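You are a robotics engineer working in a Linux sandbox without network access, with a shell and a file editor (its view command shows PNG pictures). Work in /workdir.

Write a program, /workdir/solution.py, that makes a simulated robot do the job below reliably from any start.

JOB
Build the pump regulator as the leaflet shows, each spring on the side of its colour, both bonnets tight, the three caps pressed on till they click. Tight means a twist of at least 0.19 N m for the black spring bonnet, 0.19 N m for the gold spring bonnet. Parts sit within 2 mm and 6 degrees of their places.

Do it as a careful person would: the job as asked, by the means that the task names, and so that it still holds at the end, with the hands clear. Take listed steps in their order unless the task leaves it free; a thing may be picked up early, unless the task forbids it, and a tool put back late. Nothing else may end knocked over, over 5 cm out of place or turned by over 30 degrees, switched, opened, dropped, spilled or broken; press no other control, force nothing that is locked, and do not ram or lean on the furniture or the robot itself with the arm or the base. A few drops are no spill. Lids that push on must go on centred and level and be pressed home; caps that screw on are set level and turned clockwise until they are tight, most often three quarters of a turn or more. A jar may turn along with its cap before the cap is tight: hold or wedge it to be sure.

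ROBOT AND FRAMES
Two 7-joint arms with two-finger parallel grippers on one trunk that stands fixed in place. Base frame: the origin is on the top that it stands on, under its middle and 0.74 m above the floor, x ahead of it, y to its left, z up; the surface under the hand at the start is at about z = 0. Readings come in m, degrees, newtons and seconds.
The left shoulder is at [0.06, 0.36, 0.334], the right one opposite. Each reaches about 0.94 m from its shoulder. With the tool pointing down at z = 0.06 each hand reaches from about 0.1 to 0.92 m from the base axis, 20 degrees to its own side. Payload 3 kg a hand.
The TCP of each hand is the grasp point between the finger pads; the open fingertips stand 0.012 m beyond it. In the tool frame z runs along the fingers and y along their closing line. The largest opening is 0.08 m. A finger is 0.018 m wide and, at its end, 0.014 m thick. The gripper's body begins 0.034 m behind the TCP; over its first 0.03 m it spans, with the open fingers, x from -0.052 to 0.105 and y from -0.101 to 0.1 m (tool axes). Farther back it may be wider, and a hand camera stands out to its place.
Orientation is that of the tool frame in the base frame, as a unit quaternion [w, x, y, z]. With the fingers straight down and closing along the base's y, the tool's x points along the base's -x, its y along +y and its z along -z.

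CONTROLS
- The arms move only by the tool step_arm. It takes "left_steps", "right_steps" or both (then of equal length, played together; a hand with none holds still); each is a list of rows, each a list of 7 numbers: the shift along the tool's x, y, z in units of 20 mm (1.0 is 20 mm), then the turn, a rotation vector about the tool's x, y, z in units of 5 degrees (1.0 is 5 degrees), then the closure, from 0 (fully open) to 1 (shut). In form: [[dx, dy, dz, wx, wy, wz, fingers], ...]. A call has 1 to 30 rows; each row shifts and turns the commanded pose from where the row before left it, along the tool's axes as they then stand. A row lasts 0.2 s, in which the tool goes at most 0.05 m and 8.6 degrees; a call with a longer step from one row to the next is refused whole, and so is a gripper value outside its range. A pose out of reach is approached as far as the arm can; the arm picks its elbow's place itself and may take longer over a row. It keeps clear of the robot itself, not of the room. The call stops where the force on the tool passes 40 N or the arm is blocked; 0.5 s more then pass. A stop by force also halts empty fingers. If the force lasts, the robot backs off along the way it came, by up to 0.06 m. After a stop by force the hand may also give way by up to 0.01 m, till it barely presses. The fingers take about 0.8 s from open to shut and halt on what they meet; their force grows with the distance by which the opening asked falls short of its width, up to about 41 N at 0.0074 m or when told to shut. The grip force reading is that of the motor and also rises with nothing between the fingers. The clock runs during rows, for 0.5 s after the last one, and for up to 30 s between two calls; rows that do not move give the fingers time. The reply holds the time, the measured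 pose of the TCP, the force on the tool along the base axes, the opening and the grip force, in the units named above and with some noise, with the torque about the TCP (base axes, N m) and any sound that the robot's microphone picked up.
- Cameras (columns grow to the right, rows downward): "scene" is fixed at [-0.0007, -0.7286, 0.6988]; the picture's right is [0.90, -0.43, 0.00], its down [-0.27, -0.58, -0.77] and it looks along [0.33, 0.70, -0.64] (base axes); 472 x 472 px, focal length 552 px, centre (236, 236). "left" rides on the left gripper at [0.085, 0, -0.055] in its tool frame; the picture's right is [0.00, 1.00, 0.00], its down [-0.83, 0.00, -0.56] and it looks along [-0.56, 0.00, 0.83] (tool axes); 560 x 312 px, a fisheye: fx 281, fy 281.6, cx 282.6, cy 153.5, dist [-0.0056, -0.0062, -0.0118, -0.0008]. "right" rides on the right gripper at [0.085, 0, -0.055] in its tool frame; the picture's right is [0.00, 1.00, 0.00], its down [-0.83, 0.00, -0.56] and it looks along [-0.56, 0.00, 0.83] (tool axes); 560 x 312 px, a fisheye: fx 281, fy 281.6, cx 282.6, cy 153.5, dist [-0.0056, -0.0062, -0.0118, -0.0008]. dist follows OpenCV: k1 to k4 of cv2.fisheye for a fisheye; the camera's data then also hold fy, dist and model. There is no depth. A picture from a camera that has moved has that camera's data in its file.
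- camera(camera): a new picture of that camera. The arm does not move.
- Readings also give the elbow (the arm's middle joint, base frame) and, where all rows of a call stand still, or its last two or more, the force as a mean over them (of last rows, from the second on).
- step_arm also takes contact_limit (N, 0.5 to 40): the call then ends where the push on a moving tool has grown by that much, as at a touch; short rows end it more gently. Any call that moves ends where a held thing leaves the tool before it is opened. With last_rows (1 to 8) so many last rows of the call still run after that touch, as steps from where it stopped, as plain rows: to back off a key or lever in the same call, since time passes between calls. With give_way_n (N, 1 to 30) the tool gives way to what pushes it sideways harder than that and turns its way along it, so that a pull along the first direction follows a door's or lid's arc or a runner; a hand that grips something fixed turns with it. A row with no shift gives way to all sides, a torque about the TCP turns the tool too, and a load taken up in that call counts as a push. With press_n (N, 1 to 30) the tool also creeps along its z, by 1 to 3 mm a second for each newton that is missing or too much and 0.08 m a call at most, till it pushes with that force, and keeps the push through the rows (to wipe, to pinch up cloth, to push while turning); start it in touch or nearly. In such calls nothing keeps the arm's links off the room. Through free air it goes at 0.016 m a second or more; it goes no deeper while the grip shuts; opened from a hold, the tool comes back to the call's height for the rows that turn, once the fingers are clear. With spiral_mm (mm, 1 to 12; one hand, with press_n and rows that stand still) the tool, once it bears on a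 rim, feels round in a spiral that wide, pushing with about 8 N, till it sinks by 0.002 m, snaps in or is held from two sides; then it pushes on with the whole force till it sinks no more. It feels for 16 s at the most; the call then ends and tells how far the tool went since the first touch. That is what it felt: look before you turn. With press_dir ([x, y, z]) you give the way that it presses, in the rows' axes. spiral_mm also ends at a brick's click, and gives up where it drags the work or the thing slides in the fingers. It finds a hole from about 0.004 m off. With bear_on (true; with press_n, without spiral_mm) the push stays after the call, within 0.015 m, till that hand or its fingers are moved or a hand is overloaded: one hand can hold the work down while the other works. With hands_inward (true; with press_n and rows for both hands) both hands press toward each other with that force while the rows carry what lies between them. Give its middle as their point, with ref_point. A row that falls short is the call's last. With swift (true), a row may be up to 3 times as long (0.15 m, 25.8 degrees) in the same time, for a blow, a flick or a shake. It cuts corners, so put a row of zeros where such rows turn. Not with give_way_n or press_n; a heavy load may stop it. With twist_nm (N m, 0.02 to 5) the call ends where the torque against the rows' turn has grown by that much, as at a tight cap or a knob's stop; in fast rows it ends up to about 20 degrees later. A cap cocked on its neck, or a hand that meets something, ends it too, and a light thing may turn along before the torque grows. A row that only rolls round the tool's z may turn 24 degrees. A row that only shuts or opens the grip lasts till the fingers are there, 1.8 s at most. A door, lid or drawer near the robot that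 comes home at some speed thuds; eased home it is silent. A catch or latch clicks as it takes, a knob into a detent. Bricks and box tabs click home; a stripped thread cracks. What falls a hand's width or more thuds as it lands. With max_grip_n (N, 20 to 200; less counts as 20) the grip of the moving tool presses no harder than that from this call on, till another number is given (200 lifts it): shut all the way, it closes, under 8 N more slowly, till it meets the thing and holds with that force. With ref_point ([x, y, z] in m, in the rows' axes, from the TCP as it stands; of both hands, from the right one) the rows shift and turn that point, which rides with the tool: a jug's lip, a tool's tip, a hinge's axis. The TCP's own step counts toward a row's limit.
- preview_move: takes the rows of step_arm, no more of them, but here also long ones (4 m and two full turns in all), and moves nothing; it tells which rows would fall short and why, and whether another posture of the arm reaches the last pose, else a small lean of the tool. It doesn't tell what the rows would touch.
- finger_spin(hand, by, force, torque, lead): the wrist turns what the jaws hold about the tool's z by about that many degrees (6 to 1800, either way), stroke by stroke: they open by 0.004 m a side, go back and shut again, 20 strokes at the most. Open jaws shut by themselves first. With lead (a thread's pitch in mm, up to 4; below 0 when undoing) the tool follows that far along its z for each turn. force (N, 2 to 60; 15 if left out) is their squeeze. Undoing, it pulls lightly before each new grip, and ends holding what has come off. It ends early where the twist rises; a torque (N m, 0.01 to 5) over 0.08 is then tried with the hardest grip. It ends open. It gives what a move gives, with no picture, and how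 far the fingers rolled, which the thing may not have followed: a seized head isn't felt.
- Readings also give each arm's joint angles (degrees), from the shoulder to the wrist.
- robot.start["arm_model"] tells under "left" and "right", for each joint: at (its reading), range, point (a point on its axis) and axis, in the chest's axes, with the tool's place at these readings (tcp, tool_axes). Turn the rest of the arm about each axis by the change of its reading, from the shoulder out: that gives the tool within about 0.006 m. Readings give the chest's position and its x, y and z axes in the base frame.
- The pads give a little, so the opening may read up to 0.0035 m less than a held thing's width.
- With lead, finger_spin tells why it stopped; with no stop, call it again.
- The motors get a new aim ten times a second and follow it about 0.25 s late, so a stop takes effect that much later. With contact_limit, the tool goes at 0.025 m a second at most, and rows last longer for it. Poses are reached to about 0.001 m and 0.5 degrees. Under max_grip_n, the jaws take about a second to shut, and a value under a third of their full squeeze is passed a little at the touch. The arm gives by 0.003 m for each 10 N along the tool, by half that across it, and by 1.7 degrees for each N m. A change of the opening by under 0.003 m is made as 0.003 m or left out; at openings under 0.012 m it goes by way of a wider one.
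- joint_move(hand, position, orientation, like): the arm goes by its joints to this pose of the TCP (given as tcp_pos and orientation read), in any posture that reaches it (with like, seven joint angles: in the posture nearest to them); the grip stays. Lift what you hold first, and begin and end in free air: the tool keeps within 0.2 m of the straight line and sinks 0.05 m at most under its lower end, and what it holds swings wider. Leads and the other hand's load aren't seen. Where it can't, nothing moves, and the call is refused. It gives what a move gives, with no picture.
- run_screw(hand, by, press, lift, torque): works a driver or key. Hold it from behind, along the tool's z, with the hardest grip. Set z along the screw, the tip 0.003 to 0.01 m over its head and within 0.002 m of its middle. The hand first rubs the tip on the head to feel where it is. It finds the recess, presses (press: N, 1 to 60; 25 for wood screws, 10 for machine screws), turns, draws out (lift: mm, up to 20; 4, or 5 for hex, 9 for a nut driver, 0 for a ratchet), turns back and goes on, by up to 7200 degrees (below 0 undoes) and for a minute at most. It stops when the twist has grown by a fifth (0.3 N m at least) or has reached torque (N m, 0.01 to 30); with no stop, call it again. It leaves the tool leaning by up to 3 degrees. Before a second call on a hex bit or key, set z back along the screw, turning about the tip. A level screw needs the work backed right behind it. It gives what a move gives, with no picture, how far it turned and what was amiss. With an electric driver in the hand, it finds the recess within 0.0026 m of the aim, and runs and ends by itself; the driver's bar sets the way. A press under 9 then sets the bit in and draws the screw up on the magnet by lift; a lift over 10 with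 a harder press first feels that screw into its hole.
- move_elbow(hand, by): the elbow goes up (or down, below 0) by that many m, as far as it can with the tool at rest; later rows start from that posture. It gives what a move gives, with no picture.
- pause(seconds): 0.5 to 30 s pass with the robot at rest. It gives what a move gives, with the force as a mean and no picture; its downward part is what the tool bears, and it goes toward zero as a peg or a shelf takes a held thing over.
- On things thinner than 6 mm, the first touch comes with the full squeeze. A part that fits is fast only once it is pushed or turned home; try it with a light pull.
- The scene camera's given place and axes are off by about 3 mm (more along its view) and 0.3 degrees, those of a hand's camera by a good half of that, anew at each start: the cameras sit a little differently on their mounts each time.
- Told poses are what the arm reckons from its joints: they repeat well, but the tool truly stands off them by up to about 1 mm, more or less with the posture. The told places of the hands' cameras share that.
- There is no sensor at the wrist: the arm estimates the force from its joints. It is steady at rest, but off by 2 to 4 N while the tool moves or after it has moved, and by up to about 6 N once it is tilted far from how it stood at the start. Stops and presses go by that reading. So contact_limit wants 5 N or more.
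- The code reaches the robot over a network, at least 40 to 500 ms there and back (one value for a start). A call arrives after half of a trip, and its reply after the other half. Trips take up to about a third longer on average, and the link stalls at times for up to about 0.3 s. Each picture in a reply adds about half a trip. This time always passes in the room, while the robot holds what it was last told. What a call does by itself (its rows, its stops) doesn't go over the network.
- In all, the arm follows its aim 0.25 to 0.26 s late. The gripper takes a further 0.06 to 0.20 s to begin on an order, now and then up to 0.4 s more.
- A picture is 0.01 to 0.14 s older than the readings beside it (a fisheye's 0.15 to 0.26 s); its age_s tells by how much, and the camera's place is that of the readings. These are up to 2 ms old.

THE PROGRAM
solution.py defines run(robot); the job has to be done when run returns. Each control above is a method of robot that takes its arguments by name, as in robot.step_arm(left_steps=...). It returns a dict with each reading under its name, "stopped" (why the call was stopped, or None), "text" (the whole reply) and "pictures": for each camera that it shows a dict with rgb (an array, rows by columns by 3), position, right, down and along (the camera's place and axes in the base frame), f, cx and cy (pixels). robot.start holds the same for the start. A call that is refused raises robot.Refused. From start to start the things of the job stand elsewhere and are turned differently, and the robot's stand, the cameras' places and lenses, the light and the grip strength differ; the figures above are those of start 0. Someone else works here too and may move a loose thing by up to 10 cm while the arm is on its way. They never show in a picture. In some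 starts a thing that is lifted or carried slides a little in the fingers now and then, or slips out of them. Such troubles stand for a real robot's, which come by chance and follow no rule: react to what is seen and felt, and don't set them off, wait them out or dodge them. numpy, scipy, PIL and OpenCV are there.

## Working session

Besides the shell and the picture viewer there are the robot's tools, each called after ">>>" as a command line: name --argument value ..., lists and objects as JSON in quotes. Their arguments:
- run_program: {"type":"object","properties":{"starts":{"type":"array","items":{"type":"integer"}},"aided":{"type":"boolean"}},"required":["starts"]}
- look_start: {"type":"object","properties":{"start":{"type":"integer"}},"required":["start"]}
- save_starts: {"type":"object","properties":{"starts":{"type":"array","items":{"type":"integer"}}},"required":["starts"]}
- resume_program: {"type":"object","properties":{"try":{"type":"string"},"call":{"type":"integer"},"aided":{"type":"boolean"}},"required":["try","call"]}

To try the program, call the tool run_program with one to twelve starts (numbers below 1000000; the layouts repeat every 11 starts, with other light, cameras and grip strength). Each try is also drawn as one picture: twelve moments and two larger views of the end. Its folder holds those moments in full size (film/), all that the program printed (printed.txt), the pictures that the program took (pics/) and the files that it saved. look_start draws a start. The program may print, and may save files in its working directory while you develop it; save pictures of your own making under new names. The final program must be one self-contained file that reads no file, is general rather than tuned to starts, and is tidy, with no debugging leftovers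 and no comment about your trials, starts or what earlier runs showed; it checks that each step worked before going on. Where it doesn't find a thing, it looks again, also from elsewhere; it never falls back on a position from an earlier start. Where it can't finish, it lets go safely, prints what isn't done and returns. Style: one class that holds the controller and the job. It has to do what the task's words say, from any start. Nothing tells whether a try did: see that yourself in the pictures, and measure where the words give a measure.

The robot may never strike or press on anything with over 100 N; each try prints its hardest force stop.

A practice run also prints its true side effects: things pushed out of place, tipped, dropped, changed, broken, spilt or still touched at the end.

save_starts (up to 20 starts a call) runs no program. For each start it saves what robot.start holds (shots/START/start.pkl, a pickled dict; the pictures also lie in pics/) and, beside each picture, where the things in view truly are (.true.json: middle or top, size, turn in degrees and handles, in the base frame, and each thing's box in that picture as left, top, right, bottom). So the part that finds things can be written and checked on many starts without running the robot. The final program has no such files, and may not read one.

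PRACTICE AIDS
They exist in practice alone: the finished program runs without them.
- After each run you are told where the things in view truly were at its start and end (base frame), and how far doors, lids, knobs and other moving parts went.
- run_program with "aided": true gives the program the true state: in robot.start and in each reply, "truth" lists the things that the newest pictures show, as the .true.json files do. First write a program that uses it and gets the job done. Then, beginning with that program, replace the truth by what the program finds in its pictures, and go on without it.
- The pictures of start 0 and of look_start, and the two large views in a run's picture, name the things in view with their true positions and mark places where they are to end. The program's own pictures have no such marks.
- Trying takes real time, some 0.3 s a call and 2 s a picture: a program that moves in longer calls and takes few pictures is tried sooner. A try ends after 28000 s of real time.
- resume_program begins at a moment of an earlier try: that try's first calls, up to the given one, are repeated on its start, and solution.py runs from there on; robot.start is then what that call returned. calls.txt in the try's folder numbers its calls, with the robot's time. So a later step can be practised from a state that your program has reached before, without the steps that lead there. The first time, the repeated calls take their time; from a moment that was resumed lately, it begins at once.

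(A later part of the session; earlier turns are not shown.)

View /workdir/runs/068_start175/film.png

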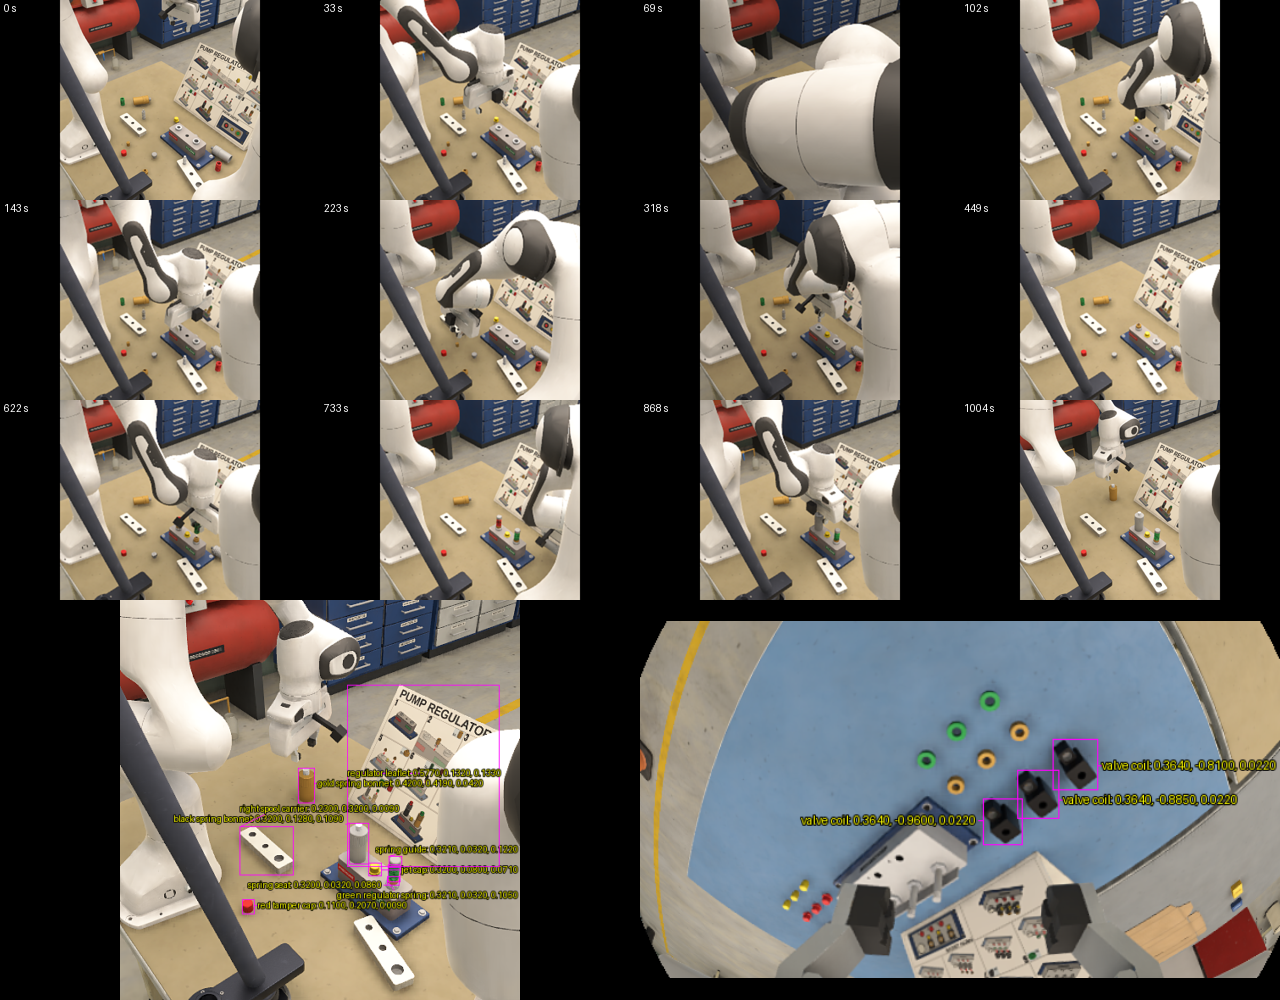

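View /tmp/a.png

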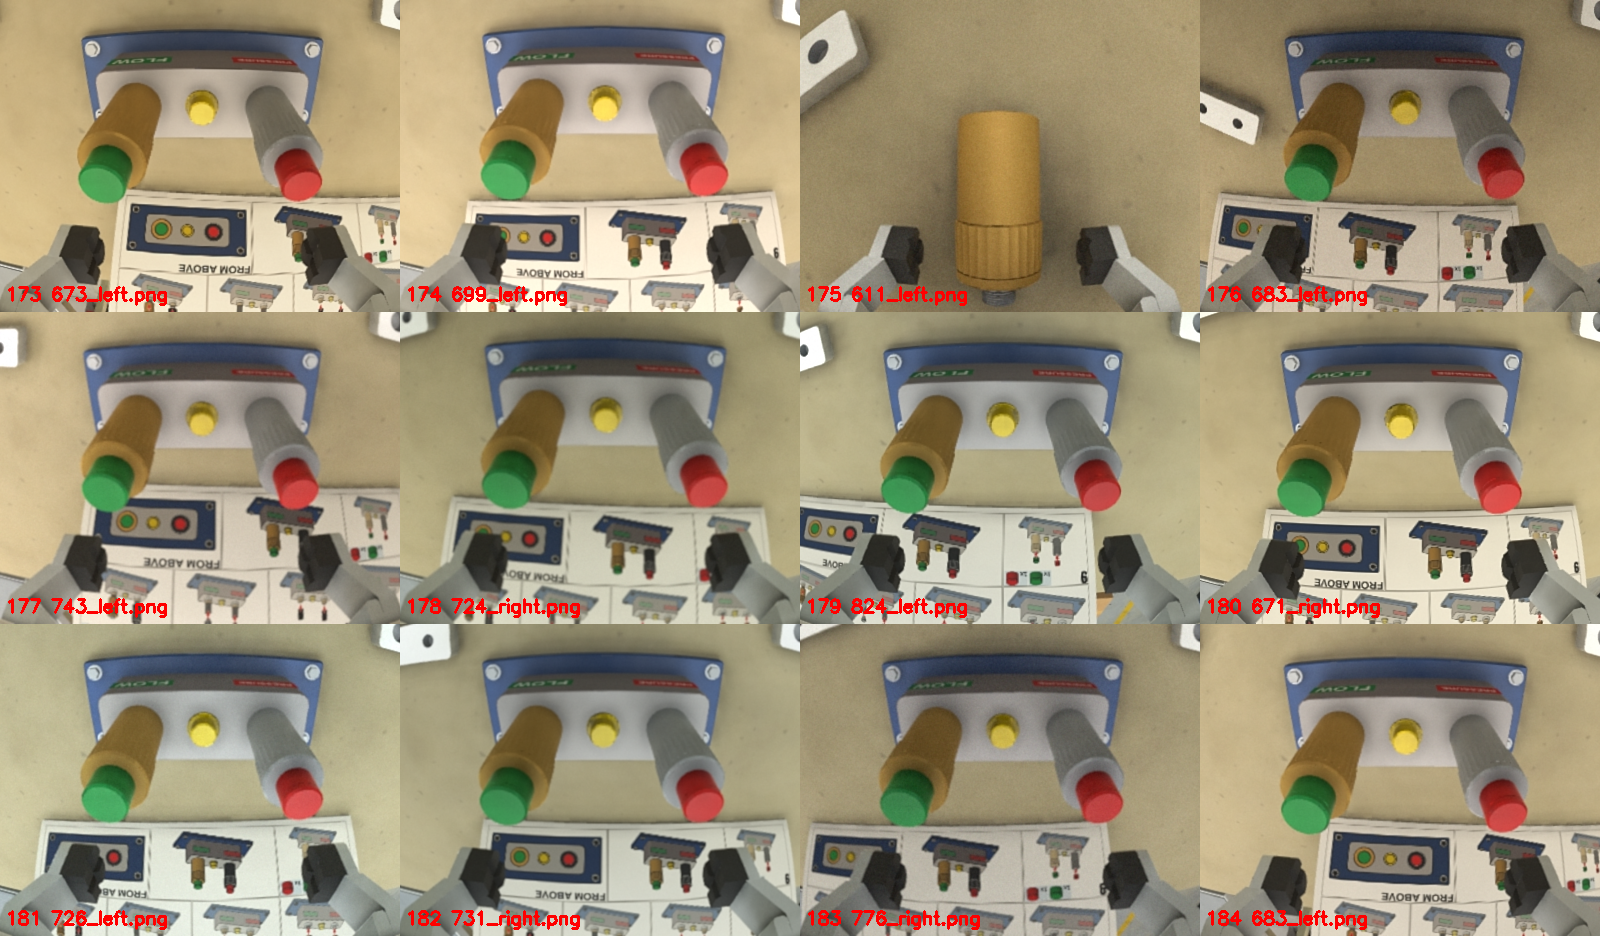

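```bash
cd /workdir && md5sum solution.py /tmp/solution_068.py && wc -l solution.py src/*.py && sed -n 555,620p runs/068_start175/calls.txt | cut -c1-260
```

```text
834f970241a68f8ae6fd2adbdd3e9ab4  solution.py
834f970241a68f8ae6fd2adbdd3e9ab4  /tmp/solution_068.py
  1844 solution.py
    96 src/00_head.py
   689 src/10_core.py
   205 src/20_see.py
   296 src/30_find.py
   610 src/40_job.py
    35 src/99_dev.py
    15 src/exp1.py
     8 src/exp10.py
    59 src/exp11.py
    14 src/exp12.py
    46 src/exp13.py
    48 src/exp14.py
    33 src/exp2.py
    24 src/exp3.py
    22 src/exp4.py
    23 src/exp5.py
    51 src/exp6.py
     8 src/exp7.py
    10 src/exp8.py
    10 src/exp9.py
   162 src/proto.py
  4308 total
555 944.3 s pause
556 944.4 s camera
557 946.5 s step_arm
558 947.8 s step_arm
559 949.8 s step_arm
560 950.8 s preview_move
561 956.6 s step_arm
562 958.5 s step_arm
563 960.8 s step_arm
564 961.8 s step_arm
565 963.0 s step_arm
566 964.9 s step_arm
567 965.4 s preview_move
568 972.2 s step_arm
569 973.4 s step_arm
570 973.6 s preview_move
571 973.8 s preview_move
572 973.9 s preview_move
573 974.1 s preview_move
574 974.2 s preview_move
575 974.4 s preview_move
576 975.2 s step_arm
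577 976.0 s step_arm
578 976.2 s preview_move
579 976.3 s preview_move
580 976.5 s preview_move
581 976.6 s preview_move
582 976.7 s preview_move
583 976.9 s preview_move
584 977.0 s preview_move
585 977.1 s preview_move
586 977.2 s preview_move
587 977.4 s preview_move
588 977.5 s preview_move
589 977.6 s preview_move
590 977.8 s preview_move
591 977.9 s preview_move
592 978.0 s preview_move
593 978.2 s preview_move
594 978.3 s preview_move
595 978.4 s preview_move
596 978.6 s preview_move
597 978.7 s preview_move
598 978.8 s preview_move
599 979.0 s preview_move
600 979.1 s preview_move
601 979.2 s preview_move
602 979.4 s preview_move
603 979.5 s preview_move
604 979.6 s preview_move
605 979.8 s preview_move
606 979.9 s preview_move
607 980.0 s preview_move
608 980.1 s preview_move
609 980.3 s preview_move
610 980.4 s preview_move
611 980.6 s preview_move
612 980.7 s preview_move
613 980.8 s preview_move
614 981.0 s preview_move
615 981.1 s preview_move
616 981.3 s preview_move
617 981.5 s preview_move
618 981.6 s preview_move
619 981.8 s preview_move
620 981.9 s preview_move
```

```bash
cd /workdir && cat src/10_core.py
```

```text
class Assembler:
    """The controller of both arms and the job."""

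    class Failed(Exception):
        """A step could not be done."""

    class Upset(Exception):
        """Something is not as it was thought to be, so the step begins again."""

    def __init__(self, robot):
        self.robot = robot
        self.now = robot.start
        self.closure = {hand: 0.0 for hand in SIDE}
        self.chain = {hand: self.read_chain(hand) for hand in SIDE}
        self.own = self.height_map(self.own_pieces())
        self.own_maps = [self.swollen(self.own, 2 * margin) for margin in MARGINS]
        self.cameras = {hand: dict(offset=np.zeros(3), turn=np.eye(3)) for hand in SIDE}
        self.bench = None
        self.things = []
        self.carriers = []
        self.body = None
        self.leaflet = None
        self.held = None
        self.active = None
        self.doubts = []
        self.doubted = []
        self.misjudged = []
        self.blocked = []
        self.unfit = []
        self.stale = False
        self.clicked = False
        self.turned = 0.0

    # ---------------------------------------------------------------- geometry

    @staticmethod
    def unit(v):
        return v / np.linalg.norm(v, axis=-1, keepdims=True)

    @staticmethod
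    def heading(angle):
        return np.array([np.cos(np.radians(angle)), np.sin(np.radians(angle)), 0.0])

    @staticmethod
    def bearing(v):
        return np.degrees(np.arctan2(v[..., 1], v[..., 0]))

    @staticmethod
    def slope(rise):
        """The angle over the level of a direction, given by its upward part."""
        return np.degrees(np.arcsin(np.clip(rise, -1, 1)))

    @staticmethod
    def wrap(angle, middle=0.0):
        return (angle - middle + 180) % 360 - 180 + middle

    @staticmethod
    def frame(yaw, tilt=0.0, roll=0.0):
        """Tool axes: leaning by tilt toward the heading yaw, and rolled about that heading."""
        angles = np.stack(np.broadcast_arrays(yaw, roll, 180.0 - np.asarray(tilt)), -1)
        return Rotation.from_euler('ZXY', angles, degrees=True).as_matrix()

    def angles(self, axes):
        yaw, roll, pitch = Rotation.from_matrix(axes).as_euler('ZXY', degrees=True).T
        return yaw, self.wrap(180 - pitch), roll

    def across(self, axis):
        """Two directions at right angles to an axis."""
        u = self.unit(np.cross(axis, UP if abs(axis[2]) < 0.7 else [1.0, 0.0, 0.0]))
        return u, np.cross(axis, u)

    def circle(self, centre, axis, radius, count=24):
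        u, v = self.across(axis)
        turn = np.arange(count)[:, None] * 2 * np.pi / count
        return centre + radius * (np.cos(turn) * u + np.sin(turn) * v)

    def hulls(self, thing, count=24):
        """The two rims of each cylinder that a part is made of, without what is sunk in a hole."""
        foot, axis, sunk = thing['foot'], thing['axis'], thing.get('sunk', 0)
        rim = self.circle(np.zeros(3), axis, MM, count)
        return [np.vstack([foot + axis * z * MM + radius * rim for z in (max(low, sunk), high)])
                for low, high, radius in PARTS[thing['kind']].rings if high > sunk]

    @staticmethod
    def length(kind):
        return PARTS[kind].rings[-1][1] * MM

    @staticmethod
    def balance(kind):
        """The height of a part's centre of mass over its foot."""
        low, high, radius = np.transpose(PARTS[kind].rings)
        return np.average((low + high) / 2, weights=(high - low) * radius ** 2) * MM

    def safe_slant(self, kind):
        """By how many degrees a part may lean when it is let go, and still come to stand."""
        return min(17.5, 0.7 * np.degrees(np.arctan(PARTS[kind].rings[0][2] * MM / self.balance(kind))))

    def middle(self, thing):
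        return thing['foot'] + thing['axis'] * self.length(thing['kind']) / 2

    def block(self, place, x, y, z):
        """The corners of a box, given by its spans in mm about a place (centre and yaw)."""
        ahead, left = self.heading(place['yaw']), self.heading(place['yaw'] + 90)
        return np.array([place['centre'] + (a * ahead + b * left + c * UP) * MM for a in x for b in y for c in z])

    def port(self, side):
        """The foot of the body's red (1), middle (0) or green (-1) bore."""
        return self.body['centre'] + self.heading(self.body['yaw'] + 90) * side * 48 * MM

    # ---------------------------------------------------------------- kinematics

    def read_chain(self, hand):
        model, chest = self.robot.start['arm_model'][hand], np.array(self.robot.start['chest position'])
        return dict(zero=np.radians(model['at']), limits=np.radians(np.add(model['range'], [4, -4])),
                    points=np.array(model['point']) + chest, axes=self.unit(np.array(model['axis'])),
                    tcp=np.array(model['tcp']) + chest,
                    tool=Rotation.from_matrix(np.array(model['tool_axes']).T).as_matrix())

    def shoulder(self, hand):
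        return self.chain[hand]['points'][0] * [1, 1, 0]

    def forward(self, hand, joints):
        """For rows of joint angles: the tool's pose and a point and the direction of each joint's axis."""
        chain = self.chain[hand]
        turn, shift = np.tile(np.eye(3), (len(joints), 1, 1)), np.zeros((len(joints), 3))
        points, axes = [], []
        for j in range(7):
            points.append(turn @ chain['points'][j] + shift)
            axes.append(turn @ chain['axes'][j])
            step = np.outer(joints[:, j] - chain['zero'][j], chain['axes'][j])
            turn = turn @ Rotation.from_rotvec(step).as_matrix()
            shift = points[-1] - turn @ chain['points'][j]
        return turn @ chain['tcp'] + shift, turn @ chain['tool'], np.stack(points, 1), np.stack(axes, 1)

    def inverse(self, hand, places, frames):
        """Elbow-up joint angles for tool poses, and by how many degrees they keep off their limits."""
        limits, side = self.chain[hand]['limits'], SIDE[hand]
        azimuth = self.bearing(places - self.shoulder(hand))
        roll = self.wrap(side * (self.bearing(frames[:, :, 1]) - 90 - azimuth), -45)
        joints = np.tile([0.0, 10, 0, 135, 0, 35, 0], (len(places), 1))
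        joints[:, 0], joints[:, 6] = -side * azimuth, roll
        joints = np.radians(joints)
        for _ in range(40):
            tcp, tool, points, axes = self.forward(hand, joints)
            twist = Rotation.from_matrix(frames @ tool.transpose(0, 2, 1)).as_rotvec()
            error = np.hstack([places - tcp, 0.3 * twist])
            slopes = np.concatenate([np.cross(axes, tcp[:, None] - points), 0.3 * axes], 2)
            gram = slopes.transpose(0, 2, 1) @ slopes + 2e-4 * np.eye(6)
            step = (slopes @ np.linalg.solve(gram, error[..., None]))[..., 0]
            step *= np.minimum(1, 0.3 / (np.abs(step).max(1, keepdims=True) + 1e-9))
            joints = np.clip(joints + step, limits[:, 0] + 0.02, limits[:, 1] - 0.02)
        slack = np.degrees(np.minimum(joints - limits[:, 0], limits[:, 1] - joints).min(1))
        return joints, np.where(np.linalg.norm(error, axis=1) < 0.002, slack, -1.0)

    # ---------------------------------------------------------------- room to move

    @staticmethod
    def cells(points):
        index = np.round((points[..., :2] - MAP_CORNER) / MAP_CELL).astype(np.int32)
        return np.clip(index, 0, np.array(MAP_SHAPE) - 1)

    def at_points(self, heights, points):
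        index = self.cells(points)
        return heights[index[..., 0], index[..., 1]]

    def column(self, centre, radius, top):
        return np.vstack([self.circle(centre + z * UP, UP, radius) for z in (0, top)])

    def posts(self):
        return np.array([np.zeros(3), *(self.shoulder(hand) for hand in SIDE)])

    def own_pieces(self):
        """Convex pieces of the robot's post and of the feet of its arms."""
        pieces = [self.block(ORIGIN, (-120, 73), (-26, 26), (89, 108)), self.column(np.zeros(3), 0.05, 0.05),
                  self.column(np.zeros(3), 0.04, 0.09), self.column(np.array([-0.012, 0, 0]), 0.027, 0.45)]
        for hand in SIDE:
            foot = self.shoulder(hand)
            pieces += [self.block(dict(centre=foot, yaw=0.0), (-160, 0), (-97, 97), (0, 90)),
                       self.column(foot, 0.076, 0.14), self.column(foot, 0.06, 0.3)]
        return pieces

    def fixed_pieces(self):
        """Convex pieces of the carriers and of the regulator's body."""
        pieces = [self.block(carrier, (-75, 75), (-20, 20), (0, 18)) for carrier in self.carriers]
        if self.body:
            pieces += [self.column(bolt, 0.007, 0.018) for bolt in self.block(self.body, (-35, 35), (-101, 101), (0,))]
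            pieces += [self.block(self.body, (-45, 45), (-111, 111), (0, 10)),
                       self.block(self.body, (-28, 28), (-78, 78), (0, 68)),
                       self.column(self.port(1), 0.013, 0.078), self.column(self.port(-1), 0.013, 0.078)]
        return pieces

    def height_map(self, pieces):
        heights = np.zeros(MAP_SHAPE, np.float32)
        for piece in sorted(pieces, key=lambda corners: corners[:, 2].max()):
            outline = cv2.convexHull(np.ascontiguousarray(self.cells(piece)[:, ::-1]))
            cv2.fillConvexPoly(heights, outline, float(piece[:, 2].max()))
        return heights

    def relief(self, skip=None):
        """The height map of all that is known to stand on the bench, but for one part."""
        pieces = self.fixed_pieces()
        for thing in self.things:
            if thing is not skip:
                pieces += self.hulls(thing)
        if self.leaflet:
            pieces += [self.block(self.leaflet, (x, 200), (-213, 213), (0, min(270, (x + 6) * 1.45)))
                       for x in range(-2, 196, 4)]
        return self.height_map(pieces)

    @staticmethod
    def swollen(heights, margin):
        """A height map with all things grown by a margin; the bare bench stays as it is."""
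        size = 2 * int(round(margin / MAP_CELL)) + 1
        wide = cv2.dilate(heights, cv2.getStructuringElement(cv2.MORPH_ELLIPSE, (size, size)))
        return np.where(wide > 0, wide + margin, 0)

    @staticmethod
    def hand_points(opening):
        """Points on the hand's faces, in the tool frame."""
        half = opening / MM / 2
        prisms = [(-width, width, outline, 11) for width, outline in HAND]
        for sign in (1, -1):
            prisms += [(sign * half, sign * (half + 14), [(-9, 12), (9, 12), (9, -9), (-9, -9)], 7),
                       (sign * (half + 12), sign * (half + 27), [(-10, -20), (10, -20), (10, -34), (-10, -34)], 10)]
        points = []
        for left, right, outline, pitch in prisms:
            corners = np.array(outline, float)
            rim = np.vstack([np.linspace(a, b, int(np.linalg.norm(b - a) / pitch) + 1, endpoint=False)
                             for a, b in zip(corners, np.roll(corners, -1, 0))])
            points += [np.insert(rim, 1, y, 1) for y in np.linspace(left, right, int(abs(right - left) / pitch) + 2)]
            points += [np.insert((rim[::2] + corners.mean(0)) / 2, 1, y, 1) for y in (left, right)]
        return np.vstack(points) * MM

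    def load_points(self, hand):
        """Points on a hand and on what it holds, in the tool frame."""
        points = self.hand_points(max(self.opening(hand), 0.08 * (1 - self.closure[hand])))
        return np.vstack([points, *(self.hulls(self.held) if self.held else [])])

    def arm_centres(self, hand, joints):
        """Points along the middle of the wrist and forearm, for rows of joint angles."""
        tcp, tool, points, axes = self.forward(hand, joints)
        elbow, wrist, pin = points[:, 3], points[:, 5], axes[:, 5]
        centres = [tcp - 0.207 * tool[:, :, 2], wrist + 0.06 * pin, wrist - 0.06 * pin]
        return np.stack(centres + [wrist + share * (elbow - wrist) for share in (0.25, 0.5, 0.75)], 1)

    def arm_points(self, hand, joints):
        """Points on the underside of the wrist and forearm, for rows of joint angles."""
        ball = np.vstack([self.circle(-UP * np.sin(dip), UP, np.cos(dip), 14) for dip in (0, 0.5, 0.9, 1.3)])
        return (self.arm_centres(hand, joints)[:, :, None] + 0.062 * ball).reshape(len(joints), -1, 3)

    def strain(self, hand, joints):
        """What it costs that the arm crowds the robot's posts or the other shoulder, or stretches its wrist."""
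        links = self.arm_points(hand, joints)
        crowding = (self.at_points(self.own, links) > links[..., 2]).mean(1)
        other = self.block(dict(centre=self.shoulder(hand) * [1, -1, 0], yaw=0.0), (-60, 0, 60), (0,), (270, 334))
        gap = np.linalg.norm(self.arm_centres(hand, joints)[:, :, None] - other, axis=-1).min((1, 2))
        return 30 * crowding + 100 * np.maximum(0.19 - gap, 0) + np.clip(16 - np.degrees(joints[:, 5]), 0, 30) / 6

    def depth_in(self, heights, points):
        """By how much each set of points has to rise to be clear of a height map."""
        return (self.at_points(heights, points) - points[..., 2]).max(-1)

    def clearance(self, maps, points):
        """The widest of the margins that each set of points keeps."""
        return np.max([np.where(self.depth_in(heights, points) < 0, margin, 0)
                       for margin, heights in zip(MARGINS, maps)], 0)

    def hidden(self, thing, places, frames):
        """For poses of the tool, whether the robot or a fixture hides some of a part from the hand's camera."""
        start = self.middle(thing) * [1, 1, 0] + (thing['foot'][2] + thing.get('sunk', 0) * MM) * UP
        sights = np.linspace(start, places + frames @ EYE, 20, axis=-2)[..., 2:, :]
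        return self.depth_in(np.maximum(self.height_map(self.fixed_pieces()), self.own), sights) > 0

    def way_out(self, places, frames):
        """The way out of a grasp: straight up, but aslant where the tool leans far over to get close to the robot."""
        close = np.linalg.norm((places[..., None, :] - self.posts())[..., :2], axis=-1).min(-1, keepdims=True) < 0.135
        return UP - (close & (frames[..., 2:, 0] > 0.5)) * frames[..., 2] * [1.2, 1.2, 0]

    # ---------------------------------------------------------------- motion

    def pose(self, hand):
        w, x, y, z = self.now[hand + '_orientation']
        return np.array(self.now[hand + '_tcp_pos']), Rotation.from_quat([x, y, z, w]).as_matrix()

    def opening(self, hand):
        return self.now[hand + '_grip_width']

    def force(self, hand):
        return np.array(self.now[hand + '_contact_force'])

    def rows(self, hand, poses, step, turn=8.0):
        """Rows that lead from the present pose through the given ones."""
        place, axes = self.pose(hand)
        rows = []
        for goal, goal_axes in poses:
            spin = Rotation.from_matrix(axes.T @ goal_axes).as_rotvec()
            count = max(1, int(np.ceil(max(np.linalg.norm(goal - place) / step,
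                                           np.degrees(np.linalg.norm(spin)) / turn))))
            for k in range(count):
< truncated lines 302-449 >
...lf.reachable(hand, list(zip(places, frames))):
                self.play(hand, self.rows(hand, zip(places, frames), 0.03))
                log('   reared', veer, self.pose(hand)[0], self.now[hand + '_joint angles'], self.now['stopped'])
                return

    def use(self, hand):
        """Parks the other hand and brings this one out; straightens its arm if that is cramped."""
        if self.active != hand:
            if self.active:
                self.retire(self.active, PARKED)
            self.active = hand
            self.body = self.cameras[hand].get('body', self.body)
            self.swing(hand, *READY)
        elif self.cramped(hand, 40):
            self.retire(hand)

    def elbow_aside(self, hand):
        return abs(self.now[hand + '_joint angles'][2])

    def cramped(self, hand, aside):
        """Tells whether an empty arm's elbow has drifted aside by so many degrees, or its wrist has flipped over."""
        return not self.held and (self.elbow_aside(hand) > aside or abs(self.now[hand + '_joint angles'][4]) > 145)

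    def either_hand(self):
        """Both hands, with what it costs to change over to one."""
        return {hand: 0.5 * (hand != self.active) for hand in SIDE}

    def hands_for(self, step):
        """The hands that can bring a step's part right down into its port."""
        place = self.port(step.side) + (step.low + PARTS[step.kind].grip) * MM * UP
        return [hand for hand in SIDE if (hand, step) not in self.unfit
                and self.inverse(hand, place[None], self.frame([0.0]))[1][0] > 0] or list(SIDE)

    # ---------------------------------------------------------------- grasps

    def stance(self, thing):
        rise = thing['axis'][2]
        return 'upright' if rise > 0.95 else 'inverted' if rise < -0.95 else 'lying'

    @staticmethod
    def tip_reach(lean):
        """How far the corner of a leaning finger stands beyond the grasp point."""
        return (12 * np.cos(np.radians(lean)) + 9 * np.sin(np.radians(abs(lean)))) * MM

    def grasp_options(self, thing):
        """Ways to take a part: (cost, grasp point, (yaw, tilt, roll), jaw opening); dearer if it is then hidden."""
        lying = self.stance(thing) == 'lying'
        options = self.side_grasps(thing) + self.end_grasps(thing) if lying else self.top_grasps(thing)
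        options += self.skew_grasps(thing) if self.stance(thing) != 'upright' else []
        _, points, angles, _ = (np.array(column) for column in zip(*options))
        hidden = self.hidden(thing, points + 0.06 * UP, self.frame(*angles.T))
        return [(cost + 3 * blind, *rest) for blind, (cost, *rest) in zip(hidden, options)]

    def tips_height(self, thing, tilt):
        """How high over the bench the fingertips take a standing part, the hand clear of the bench; or None."""
        part = PARTS[thing['kind']]
        if self.stance(thing) == 'inverted':
            low, high, _ = max(part.rings, key=lambda ring: ring[2])
            return thing['foot'][2] - min(high - 1.5, low + 16) * MM
        lowest = (self.hand_points(0.04) @ self.frame(0.0, tilt)[2]).min() + self.tip_reach(tilt)
        least = max(part.grip - 12, (0.002 - lowest - thing['foot'][2]) / MM)
        for tips in np.arange(least, part.rings[-1][1], 0.5):
            if max((radius, high) for _, high, radius in part.rings if high > tips - 1)[1] >= tips + 4:
                return thing['foot'][2] + tips * MM
        return None

    def top_grasps(self, thing):
        """Grasps of a standing part; one that stands on its head is taken aslant, so that it can be laid down."""
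        widest, options = 2 * MM * max(ring[2] for ring in PARTS[thing['kind']].rings), []
        tilts = {33: 0, 27: 2, -48: 0, -42: 2, 0: 12}
        if self.stance(thing) == 'upright':
            tilts = {tilt: 4 * bool(tilt) + abs(tilt) / 12 for tilt in GRASP_TILTS}
        for tilt, cost in tilts.items():
            tips = self.tips_height(thing, tilt)
            for yaw, shift in product(range(0, 360, 10), (0, 0.004, -0.004)) if tips else ():
                point = thing['foot'] * [1, 1, 0] + (tips + self.tip_reach(tilt)) * UP
                point += (shift + 0.003 * (tilt < -45)) * self.heading(yaw)
                options += [(cost + extra + 300 * abs(shift), point, (yaw, tilt, 0), widest + gap)
                            for gap, extra in ((0.016, 0.0), (0.008, 0.7))]
        return options

    def side_grasps(self, thing):
        """Grasps across a lying part; those that let it be stood up cost least, then those that let it be raised."""
        part, length, axis, options = PARTS[thing['kind']], self.length(thing['kind']), thing['axis'], []
        widest, hull = 2 * MM * max(ring[2] for ring in part.rings), np.vstack(self.hulls(thing, 12))
        best = max(0.017, min(part.grip * MM - 0.004, length * 0.68)) if axis[2] > -0.5 else length * 0.65
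        stations = {best: 0.0, **({length * 0.5: 1.5, length * 0.3: 3.0} if length > 0.03 else {length + 0.003: 1.5})}
        slopes = [90 - share * (self.safe_slant(thing['kind']) - 1) for share in (0, 0.5, 1)]
        slopes = np.radians(slopes + [slope for slope in part.lies if slope > self.slope(axis[2]) + 10])[:, None]
        for gap, extra in ((0.024, 0.0), (0.012, 0.7)):
            points = self.hand_points(widest + gap)
            fingers = points[points[:, 2] > -0.01]
            for sign, roll, lean in product((1, -1), SIDE_ROLLS, SIDE_LEANS):
                angles = (self.bearing(-sign * axis), sign * lean, roll)
                axes, back = self.frame(*angles), self.frame(angles[0], 0, roll)[:, 2]
                ups = np.sin(slopes) * axis + np.cos(slopes) * self.unit(axis * (axes[:, 2] @ axis) - axes[:, 2])
                lowest = (points @ (ups @ axes).T).min(0)
                for station, cost in stations.items():
                    point = thing['foot'] + axis * station
                    rise = max(0.0, 0.002 - (point[2] + (fingers @ axes[2]).min())) / -back[2]
                    point = point - rise * back
                    fits = ((hull - point) @ axes[:, 2]).min() > -0.032 and point[2] + (points @ axes[2]).min() > 0
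                    if fits and rise < self.tip_reach(lean) - 0.0035:
                        rests = lowest - ((hull - point) @ ups.T).min(0) > 0.002
                        if rests[:3].any() and lean > 15:
                            cost += 1.2 * rests.argmax() + abs(lean - 40) / 15
                        else:
                            cost += (6 if rests[3:].any() else 10) + abs(lean - 20) / 20
                        options.append((cost + extra + abs(roll) / 8, point, angles, widest + gap))
        return options

    def end_grasps(self, thing):
        """Grasps from end to end of a lying part, good for carrying it elsewhere."""
        rings = PARTS[thing['kind']].rings
        span, tips = rings[-1][1] * MM, 0.002
        if span > 0.074:
            span, tips = rings[-1][0] * MM, self.middle(thing)[2] + (rings[-1][2] + 1.5) * MM
        centre = (thing['foot'] + thing['axis'] * span / 2) * [1, 1, 0]
        return [(13 + abs(tilt) / 10, centre + UP * (tips + self.tip_reach(tilt)),
                 (self.bearing(thing['axis']) + turn, tilt, 0), min(0.08, span + 0.014))
                for turn in (90, -90) for tilt in (0, 10, -10, 20, -20, -30)]

    def skew_grasps(self, thing):
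        """Grasps from any side of a fallen part, also by the pads' edges, good only for getting it out of a corner."""
        hull, middle, points = np.vstack(self.hulls(thing, 12)), self.middle(thing), self.hand_points(0.04)
        pad = np.array([0.009, 0.012]) + 0.3 * MM * max(ring[2] for ring in PARTS[thing['kind']].rings)
        options = []
        for tilt, yaw in product(GRASP_TILTS, range(0, 360, 10)):
            axes, reach = self.frame(yaw, tilt), self.tip_reach(tilt)
            lowest = max(hull[:, 2].min() + reach, -(points @ axes[2]).min(), middle[2] + reach - 0.012) + 0.002
            span = 0.004 * np.ceil(np.ptp(hull @ axes[:, 1]) / 0.004)
            levels = np.arange(lowest, middle[2] + reach - 0.001, 0.003) if span < 0.07 else ()
            for level, shift in product(levels, SKEW_SHIFTS):
                point = middle * [1, 1, 0] + level * UP + shift * self.heading(yaw)
                between = np.all(np.abs((middle - point) @ axes)[::2] < pad)
                if between and ((hull - point) @ axes[:, 2]).min() > -0.032:
                    cost = 18 + abs(tilt) / 10 + 400 * (abs(shift) + level - lowest)
                    options.append((cost, point, (yaw, tilt, 0), span + 0.008))
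        return options

    def rank(self, options, heights, hands):
        """Yields (cost, hand, option) for those that are free and in reach, the best first; hands come with a cost."""
        maps = [self.swollen(heights, margin) for margin in MARGINS]
        options, waiting = sorted(options, key=lambda option: option[0]), []
        for first in range(0, len(options), 300):
            waiting = sorted(waiting + self.rate(options[first:first + 300], maps, hands), key=lambda entry: entry[0])
            bound = options[first + 300][0] + 4 if first + 300 < len(options) else np.inf
            while waiting and waiting[0][0] <= bound:
                yield waiting.pop(0)

    def rate(self, options, maps, hands):
        """Adds to the options' costs what comes of little room, joints near their ends and a strained arm."""
        places = np.array([option[1] for option in options])
        frames = self.frame(*np.transpose([option[2] for option in options]))
        openings = np.array([option[3] for option in options])
        ways = self.way_out(places, frames)
        room, own_room = np.zeros((2, len(options)))
        for opening in set(openings):
            chosen = openings == opening
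            cloud = places[chosen, None] + self.hand_points(opening) @ frames[chosen].transpose(0, 2, 1)
            room[chosen] = self.clearance(maps, cloud)
            under_plate = np.clip(0.085 - cloud[..., 2:], 0, 0.022) * (np.abs(cloud[..., 1:2]) < 0.036)
            own_room[chosen] = self.clearance(self.own_maps, cloud + under_plate * (ways[chosen, None] - UP))
        free, rated = np.flatnonzero((room > 0) & (own_room > 0)), []
        for hand in hands if len(free) else ():
            joints, slack = self.inverse(hand, places[free], frames[free])
            slack = np.minimum(slack, self.inverse(hand, (places + 0.06 * ways)[free], frames[free])[1])
            arm_room = self.clearance(maps, self.arm_points(hand, joints))
            for k, spare, arm, extra in zip(free, slack, arm_room, self.strain(hand, joints) + hands[hand]):
                if spare > 0 and arm > 0.005:
                    cost = options[k][0] + 0.016 / room[k] + 0.016 / arm + 0.016 / own_room[k]
                    rated.append((cost + 12 / (min(spare, 30) + 2) + extra, hand, options[k]))
        return rated

    def choose(self, options, heights, hands, hover=0.06, suits=None, again=True):
        """The best option that suits and that the robot confirms, as (hand, point, axes, opening); or None."""
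        refused, asked = list(self.blocked), 0
        for _, hand, (_, point, angles, opening) in self.rank(options, heights, hands):
            if any(hand == h and np.abs(self.wrap(np.subtract(angles, a))).max() < span
                   and np.linalg.norm(point - p) < 0.02 for h, p, a, span in refused):
                continue
            axes = self.frame(*angles)
            if not suits or suits(point, axes):
                self.use(hand)
                log('  try', round(_, 1), hand, point, np.round(angles), opening)
                above = point + hover * self.way_out(point, axes)
                if self.reachable(hand, self.route(hand, above, axes) + [(point, axes)]):
                    log('chosen', 'after', len(refused))
                    return hand, point, axes, opening
                asked += 1
            refused.append((hand, point, angles, 5))
            if asked > 50:
                break
        if asked and again:
            self.retire(self.active)
            return self.choose(options, heights, hands, hover, suits, False)
        return None

    def slopes_held(self):
        """The slope of the held part's axis at each of the TILTS of the tool."""
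        return self.slope(self.frame(0.0, TILTS)[:, 2] @ self.held['axis'])

    def resting_tilt(self, hand):
        """The tilt at which the hand sets its part down as nearly upright as it can, and the tool's height then."""
        kind, ups = self.held['kind'], self.frame(0.0, TILTS)[:, 2]
        heights = -(np.vstack(self.hulls(self.held)) @ ups.T).min(0)
        possible = heights + (self.hand_points(self.opening(hand)) @ ups.T).min(0) > 0.0012
        for slope in (90, *PARTS[kind].lies):
            askew = np.where(possible, np.abs(self.slopes_held() - slope), 999)
            if askew.min() <= (self.safe_slant(kind) if slope == 90 else 8):
                break
        best = np.argmin(askew + 0.01 * np.abs(TILTS))
        return TILTS[best], heights[best]

    def resting_options(self, hand):
        """Ways to set the held part down on a free spot."""
        tilt, height = self.resting_tilt(hand)
        here, middle = self.pose(hand)[0], self.middle(self.held)
        free = self.swollen(np.maximum(self.relief(), self.own), 0.045)
        wanted = [thing['foot'] for thing in self.loose() if thing['kind'] == self.steps_left()[0].kind]
        spots = []
        for spot in self.grid((0.14, 0.55), (-0.49, 0.5), 0.035).reshape(-1, 3):
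            apart = min(np.linalg.norm(spot - self.port(side)) for side in (1, 0, -1))
            reach = np.linalg.norm(spot - self.shoulder(hand))
            if self.at_points(free, spot) == 0 and apart > 0.125 and reach > 0.33:
                cost = 8 * np.linalg.norm((spot - here)[:2]) + 5 * apart + 25 * max(0.0, reach - 0.6)
                spots.append((cost + 4 * any(np.linalg.norm(spot - foot) < 0.15 for foot in wanted), spot))
        options = []
        for cost, spot in sorted(spots, key=lambda entry: entry[0])[:60]:
            for yaw in range(0, 360, 30):
                point = spot - self.frame(yaw, tilt) @ middle * [1, 1, 0] + height * UP
                options.append((cost, point, (yaw, tilt, 0), min(0.08, self.opening(hand) + 0.016)))
        return options

    def handy(self, thing, maps):
        """Tells whether a part would lie open to one of its best grasps, for a hand that can fit it."""
        hands = self.hands_for(next(step for step in self.steps_left() if step.kind == thing['kind']))
        options = sorted(self.grasp_options(thing), key=lambda option: -option[0])
        best = {round(option[2][0] / 90) % 4: option for option in options if option[0] < options[-1][0] + 2}
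        return any(cost < option[0] + 6
                   for cost, _, option in self.rate(list(best.values()), maps, dict.fromkeys(hands, 0)))
```

```bash
cd /workdir && sed -n 292,470p src/10_core.py
```

```text
    def rows(self, hand, poses, step, turn=8.0):
        """Rows that lead from the present pose through the given ones."""
        place, axes = self.pose(hand)
        rows = []
        for goal, goal_axes in poses:
            spin = Rotation.from_matrix(axes.T @ goal_axes).as_rotvec()
            count = max(1, int(np.ceil(max(np.linalg.norm(goal - place) / step,
                                           np.degrees(np.linalg.norm(spin)) / turn))))
            for k in range(count):
                tool = axes @ Rotation.from_rotvec(spin * k / count).as_matrix()
                shift = tool.T @ (goal - place) / count / 0.02
                rows.append([*shift.tolist(), *(np.degrees(spin) / count / 5).tolist(), self.closure[hand]])
            place, axes = goal, goal_axes
        return rows

    def still(self, hand, count=1):
        return [[0.0] * 6 + [self.closure[hand]]] * count

    def note(self, reply):
        """Takes in the readings of a call; raises Upset if the held part has left the fingers."""
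        self.now = reply
        log('   heard', reply['heard']) if reply.get('heard') else None
        self.clicked |= any(sound in str(reply.get('heard')) for sound in ('snap', 'click'))
        if self.held and 'left the tool' in str(reply['stopped']):
            self.now = dict(self.robot.pause(seconds=1.5), stopped=reply['stopped'])
        if self.held and self.opening(self.active) < 0.003:
            log('LOST', self.held['kind'], self.pose(self.active)[0], reply['stopped'])
            self.held = None
            self.doubts.append(self.pose(self.active)[0])
            raise self.Upset('the part has slipped out')

    def play(self, hand, rows, **options):
        """Runs rows; returns why they ended early, or None."""
        for first in range(0, len(rows), 30):
            self.note(self.robot.step_arm(**{hand + '_steps': rows[first:first + 30]}, **options))
            reason = self.now['stopped'] or next((key for key in self.now if 'out of reach' in key), None)
            if reason:
                return reason
        return None

    def move(self, hand, place, axes=None, step=0.02, **options):
        axes = self.pose(hand)[1] if axes is None else axes
        return self.play(hand, self.rows(hand, [(place, axes)], step), **options)

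    def settle(self, hand, place, axes, within=0.6 * MM):
        """Takes out what the arm lags behind a pose in free air."""
        for _ in range(2):
            at, tool = self.pose(hand)
            askew = np.degrees(Rotation.from_matrix(tool.T @ axes).magnitude())
            if np.linalg.norm(at - place) < within and askew < 0.6:
                break
            self.move(hand, place, axes, 0.01)

    def set_jaws(self, hand, opening, **options):
        self.closure[hand] = float(np.clip(1 - opening / 0.08, 0, 1))
        self.play(hand, self.still(hand), **options)

    def route(self, hand, goal, goal_axes):
        """Poses that swing the tool about its shoulder to a goal, no higher than the bench's things ask."""
        start, axes = self.pose(hand)
        yaw, tilt, roll = np.transpose([self.angles(axes), self.angles(goal_axes)])
        base, side = self.shoulder(hand), SIDE[hand]
        reach = [np.linalg.norm((p - base)[:2]) for p in (start, goal)]
        azimuth = np.array([self.bearing(p - base) for p in (start, goal)])
        wrist = self.wrap(side * (yaw - azimuth), np.array([self.now[hand + '_joint angles'][6], -45]))
        count = int(min(22, max(np.linalg.norm(goal - start) / 0.045, np.ptp(wrist) / 16,
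                                np.ptp(azimuth) / 8, np.ptp(tilt) / 8))) + 1
        share = np.linspace(0, 1, 3 * count + 1)
        swing, radius, wrist, tilt, roll, level = (np.interp(share, (0, 1), ends) for ends in
                                                   (azimuth, reach, wrist, tilt, roll, (start[2], goal[2])))
        if count > 4:
            radius = np.maximum(radius, np.interp(share, (0, 0.2, 0.8, 1), (reach[0], 0.31, 0.31, reach[1])))
        places = base + radius[:, None] * np.array([self.heading(a) for a in swing])
        frames = self.frame(swing + side * wrist, tilt, roll)
        wide = self.swollen(self.relief(), 0.016)
        cloud = places[:, None] + self.load_points(hand) @ frames.transpose(0, 2, 1)
        need = np.maximum(level, self.depth_in(np.maximum(wide, np.minimum(self.own_maps[-1], 0.15)), cloud) + 0.008)
        need = np.max([np.pad(need, 3, 'edge')[k:k + len(need)] for k in range(7)], 0)
        places[:, 2] = np.minimum(np.maximum.accumulate(need), np.maximum.accumulate(need[::-1])[::-1])
        places, frames = places[::3], frames[::3]
        joints, _ = self.inverse(hand, places, frames)
        places[:, 2] += max(0.0, self.depth_in(wide, self.arm_points(hand, joints)).max())
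        return list(zip(places, frames)) + [(goal, goal_axes)]

    def reachable(self, hand, poses):
        try:
            reply = self.robot.preview_move(**{hand + '_steps': self.rows(hand, poses, 9.0, 179.0)})
        except self.robot.Refused:
            return False
        log('   preview', len(poses), reply['text'][:130].replace('\n', ' ')) if 'fall short' in reply['text'] else None
        return not any('fall short' in key for key in reply)

    def travel(self, hand, goal, axes):
        """Takes the tool to a pose in free air."""
        poses = self.route(hand, goal, axes)
        stop = self.play(hand, self.rows(hand, poses, 0.03 if self.held else 0.045))
        miss = np.linalg.norm(self.pose(hand)[0] - goal)
        log('travel', hand, goal, np.round(self.angles(axes)), 'top', round(max(p[2] for p, _ in poses), 3), 'miss', round(miss, 4), stop, self.now[hand + '_joint angles'])
        return stop is None and miss < 0.012

    def lift(self, hand, goal, step=0.01):
        """Raises the tool to a place; if the robot itself is in the way, it steps aside first."""
        for _ in range(2):
            stop = self.move(hand, goal, step=step)
            at, tool = self.pose(hand)
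            if at[2] > goal[2] - 0.01 or 'force' in str(stop):
                return
        room, cloud = self.swollen(self.relief(), 0.002), at + self.load_points(hand) @ tool.T
        log('   sidestep', at, stop)
        for size, turn, rise in product((0.05, 0.1), (0, 45, -45, 90, -90, 135, -135, 180), (0.02, 0.0)):
            way = np.linspace(0.1, 1, 19)[:, None, None] * (size * self.heading(turn) + rise * UP)
            aside = at + way[-1, 0]
            poses = [(aside, tool), (aside * [1, 1, 0] + max(goal[2], aside[2]) * UP, tool)]
            if self.depth_in(room, cloud + way).max() < 0 and self.reachable(hand, poses):
                self.play(hand, self.rows(hand, poses, step))
                return

    def swing(self, hand, x, y, z, yaw):
        """Goes by the joints to a pose high over the hand's own side, and arrives with the elbow up."""
        place, axes = np.array([x, SIDE[hand] * y, z]), self.frame(SIDE[hand] * yaw)
        joints = np.degrees(self.inverse(hand, place[None], axes[None])[0][0])
        try:
            self.note(self.robot.joint_move(hand=hand, position=place.tolist(), like=joints.tolist(),
                                            orientation=np.roll(Rotation.from_matrix(axes).as_quat(), 1).tolist()))
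        except self.robot.Refused:
            self.travel(hand, place, axes)
        log('swing', hand, self.now[hand + '_joint angles'], self.now['stopped'], self.now['t'])

    def retire(self, hand, station=READY):
        """Takes a hand up and out of the work, straight up and leaning if its wrist is caught, and on to a station."""
        at, tool = self.pose(hand)
        hinge = self.heading(self.bearing(at - self.shoulder(hand)) - 90)
        goals = [(np.array(READY[:3]) * [1, SIDE[hand], 1], self.frame(0.0))]
        goals += [(at * [1, 1, 0] + 0.42 * UP, Rotation.from_rotvec(lean * hinge, degrees=True).as_matrix() @ tool)
                  for lean in (0, 20, -20, 40, -40)]
        for goal in goals:
            if self.reachable(hand, self.route(hand, *goal)) and self.travel(hand, *goal):
                break
        else:
            self.lift(hand, self.pose(hand)[0] * [1, 1, 0] + 0.42 * UP, 0.02)
        if self.pose(hand)[0][2] < 0.32:
            self.rear(hand)
        if self.pose(hand)[0][2] < 0.32:
            raise self.Failed(f'the {hand} arm finds no way out')
        self.swing(hand, *station)

    def rear(self, hand):
        """Turns the whole arm up about its shoulder, which asks nothing of a wrist that is at its end."""
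        (at, tool), pivot = self.pose(hand), self.chain[hand]['points'][1]
        room, shares = self.swollen(self.relief(), 0.004), np.linspace(0, 1, 13)[1:, None]
        rise = (10 - self.slope(self.unit(at - pivot)[2])) * self.heading(self.bearing(at - pivot) - 90)
        for veer in (0, 25, -25, 50, -50):
            turns = (Rotation.from_rotvec(shares * veer * SIDE[hand] * UP, degrees=True)
                     * Rotation.from_rotvec(shares * rise, degrees=True)).as_matrix()
            places, frames = pivot + turns @ (at - pivot), turns @ tool
            cloud = places[:, None] + self.load_points(hand) @ frames.transpose(0, 2, 1)
            if self.depth_in(room, cloud).max() < 0 and self.reachable(hand, list(zip(places, frames))):
                self.play(hand, self.rows(hand, zip(places, frames), 0.03))
                log('   reared', veer, self.pose(hand)[0], self.now[hand + '_joint angles'], self.now['stopped'])
                return

    def use(self, hand):
        """Parks the other hand and brings this one out; straightens its arm if that is cramped."""
        if self.active != hand:
            if self.active:
                self.retire(self.active, PARKED)
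            self.active = hand
            self.body = self.cameras[hand].get('body', self.body)
            self.swing(hand, *READY)
        elif self.cramped(hand, 40):
            self.retire(hand)

    def elbow_aside(self, hand):
        return abs(self.now[hand + '_joint angles'][2])

    def cramped(self, hand, aside):
        """Tells whether an empty arm's elbow has drifted aside by so many degrees, or its wrist has flipped over."""
        return not self.held and (self.elbow_aside(hand) > aside or abs(self.now[hand + '_joint angles'][4]) > 145)
```

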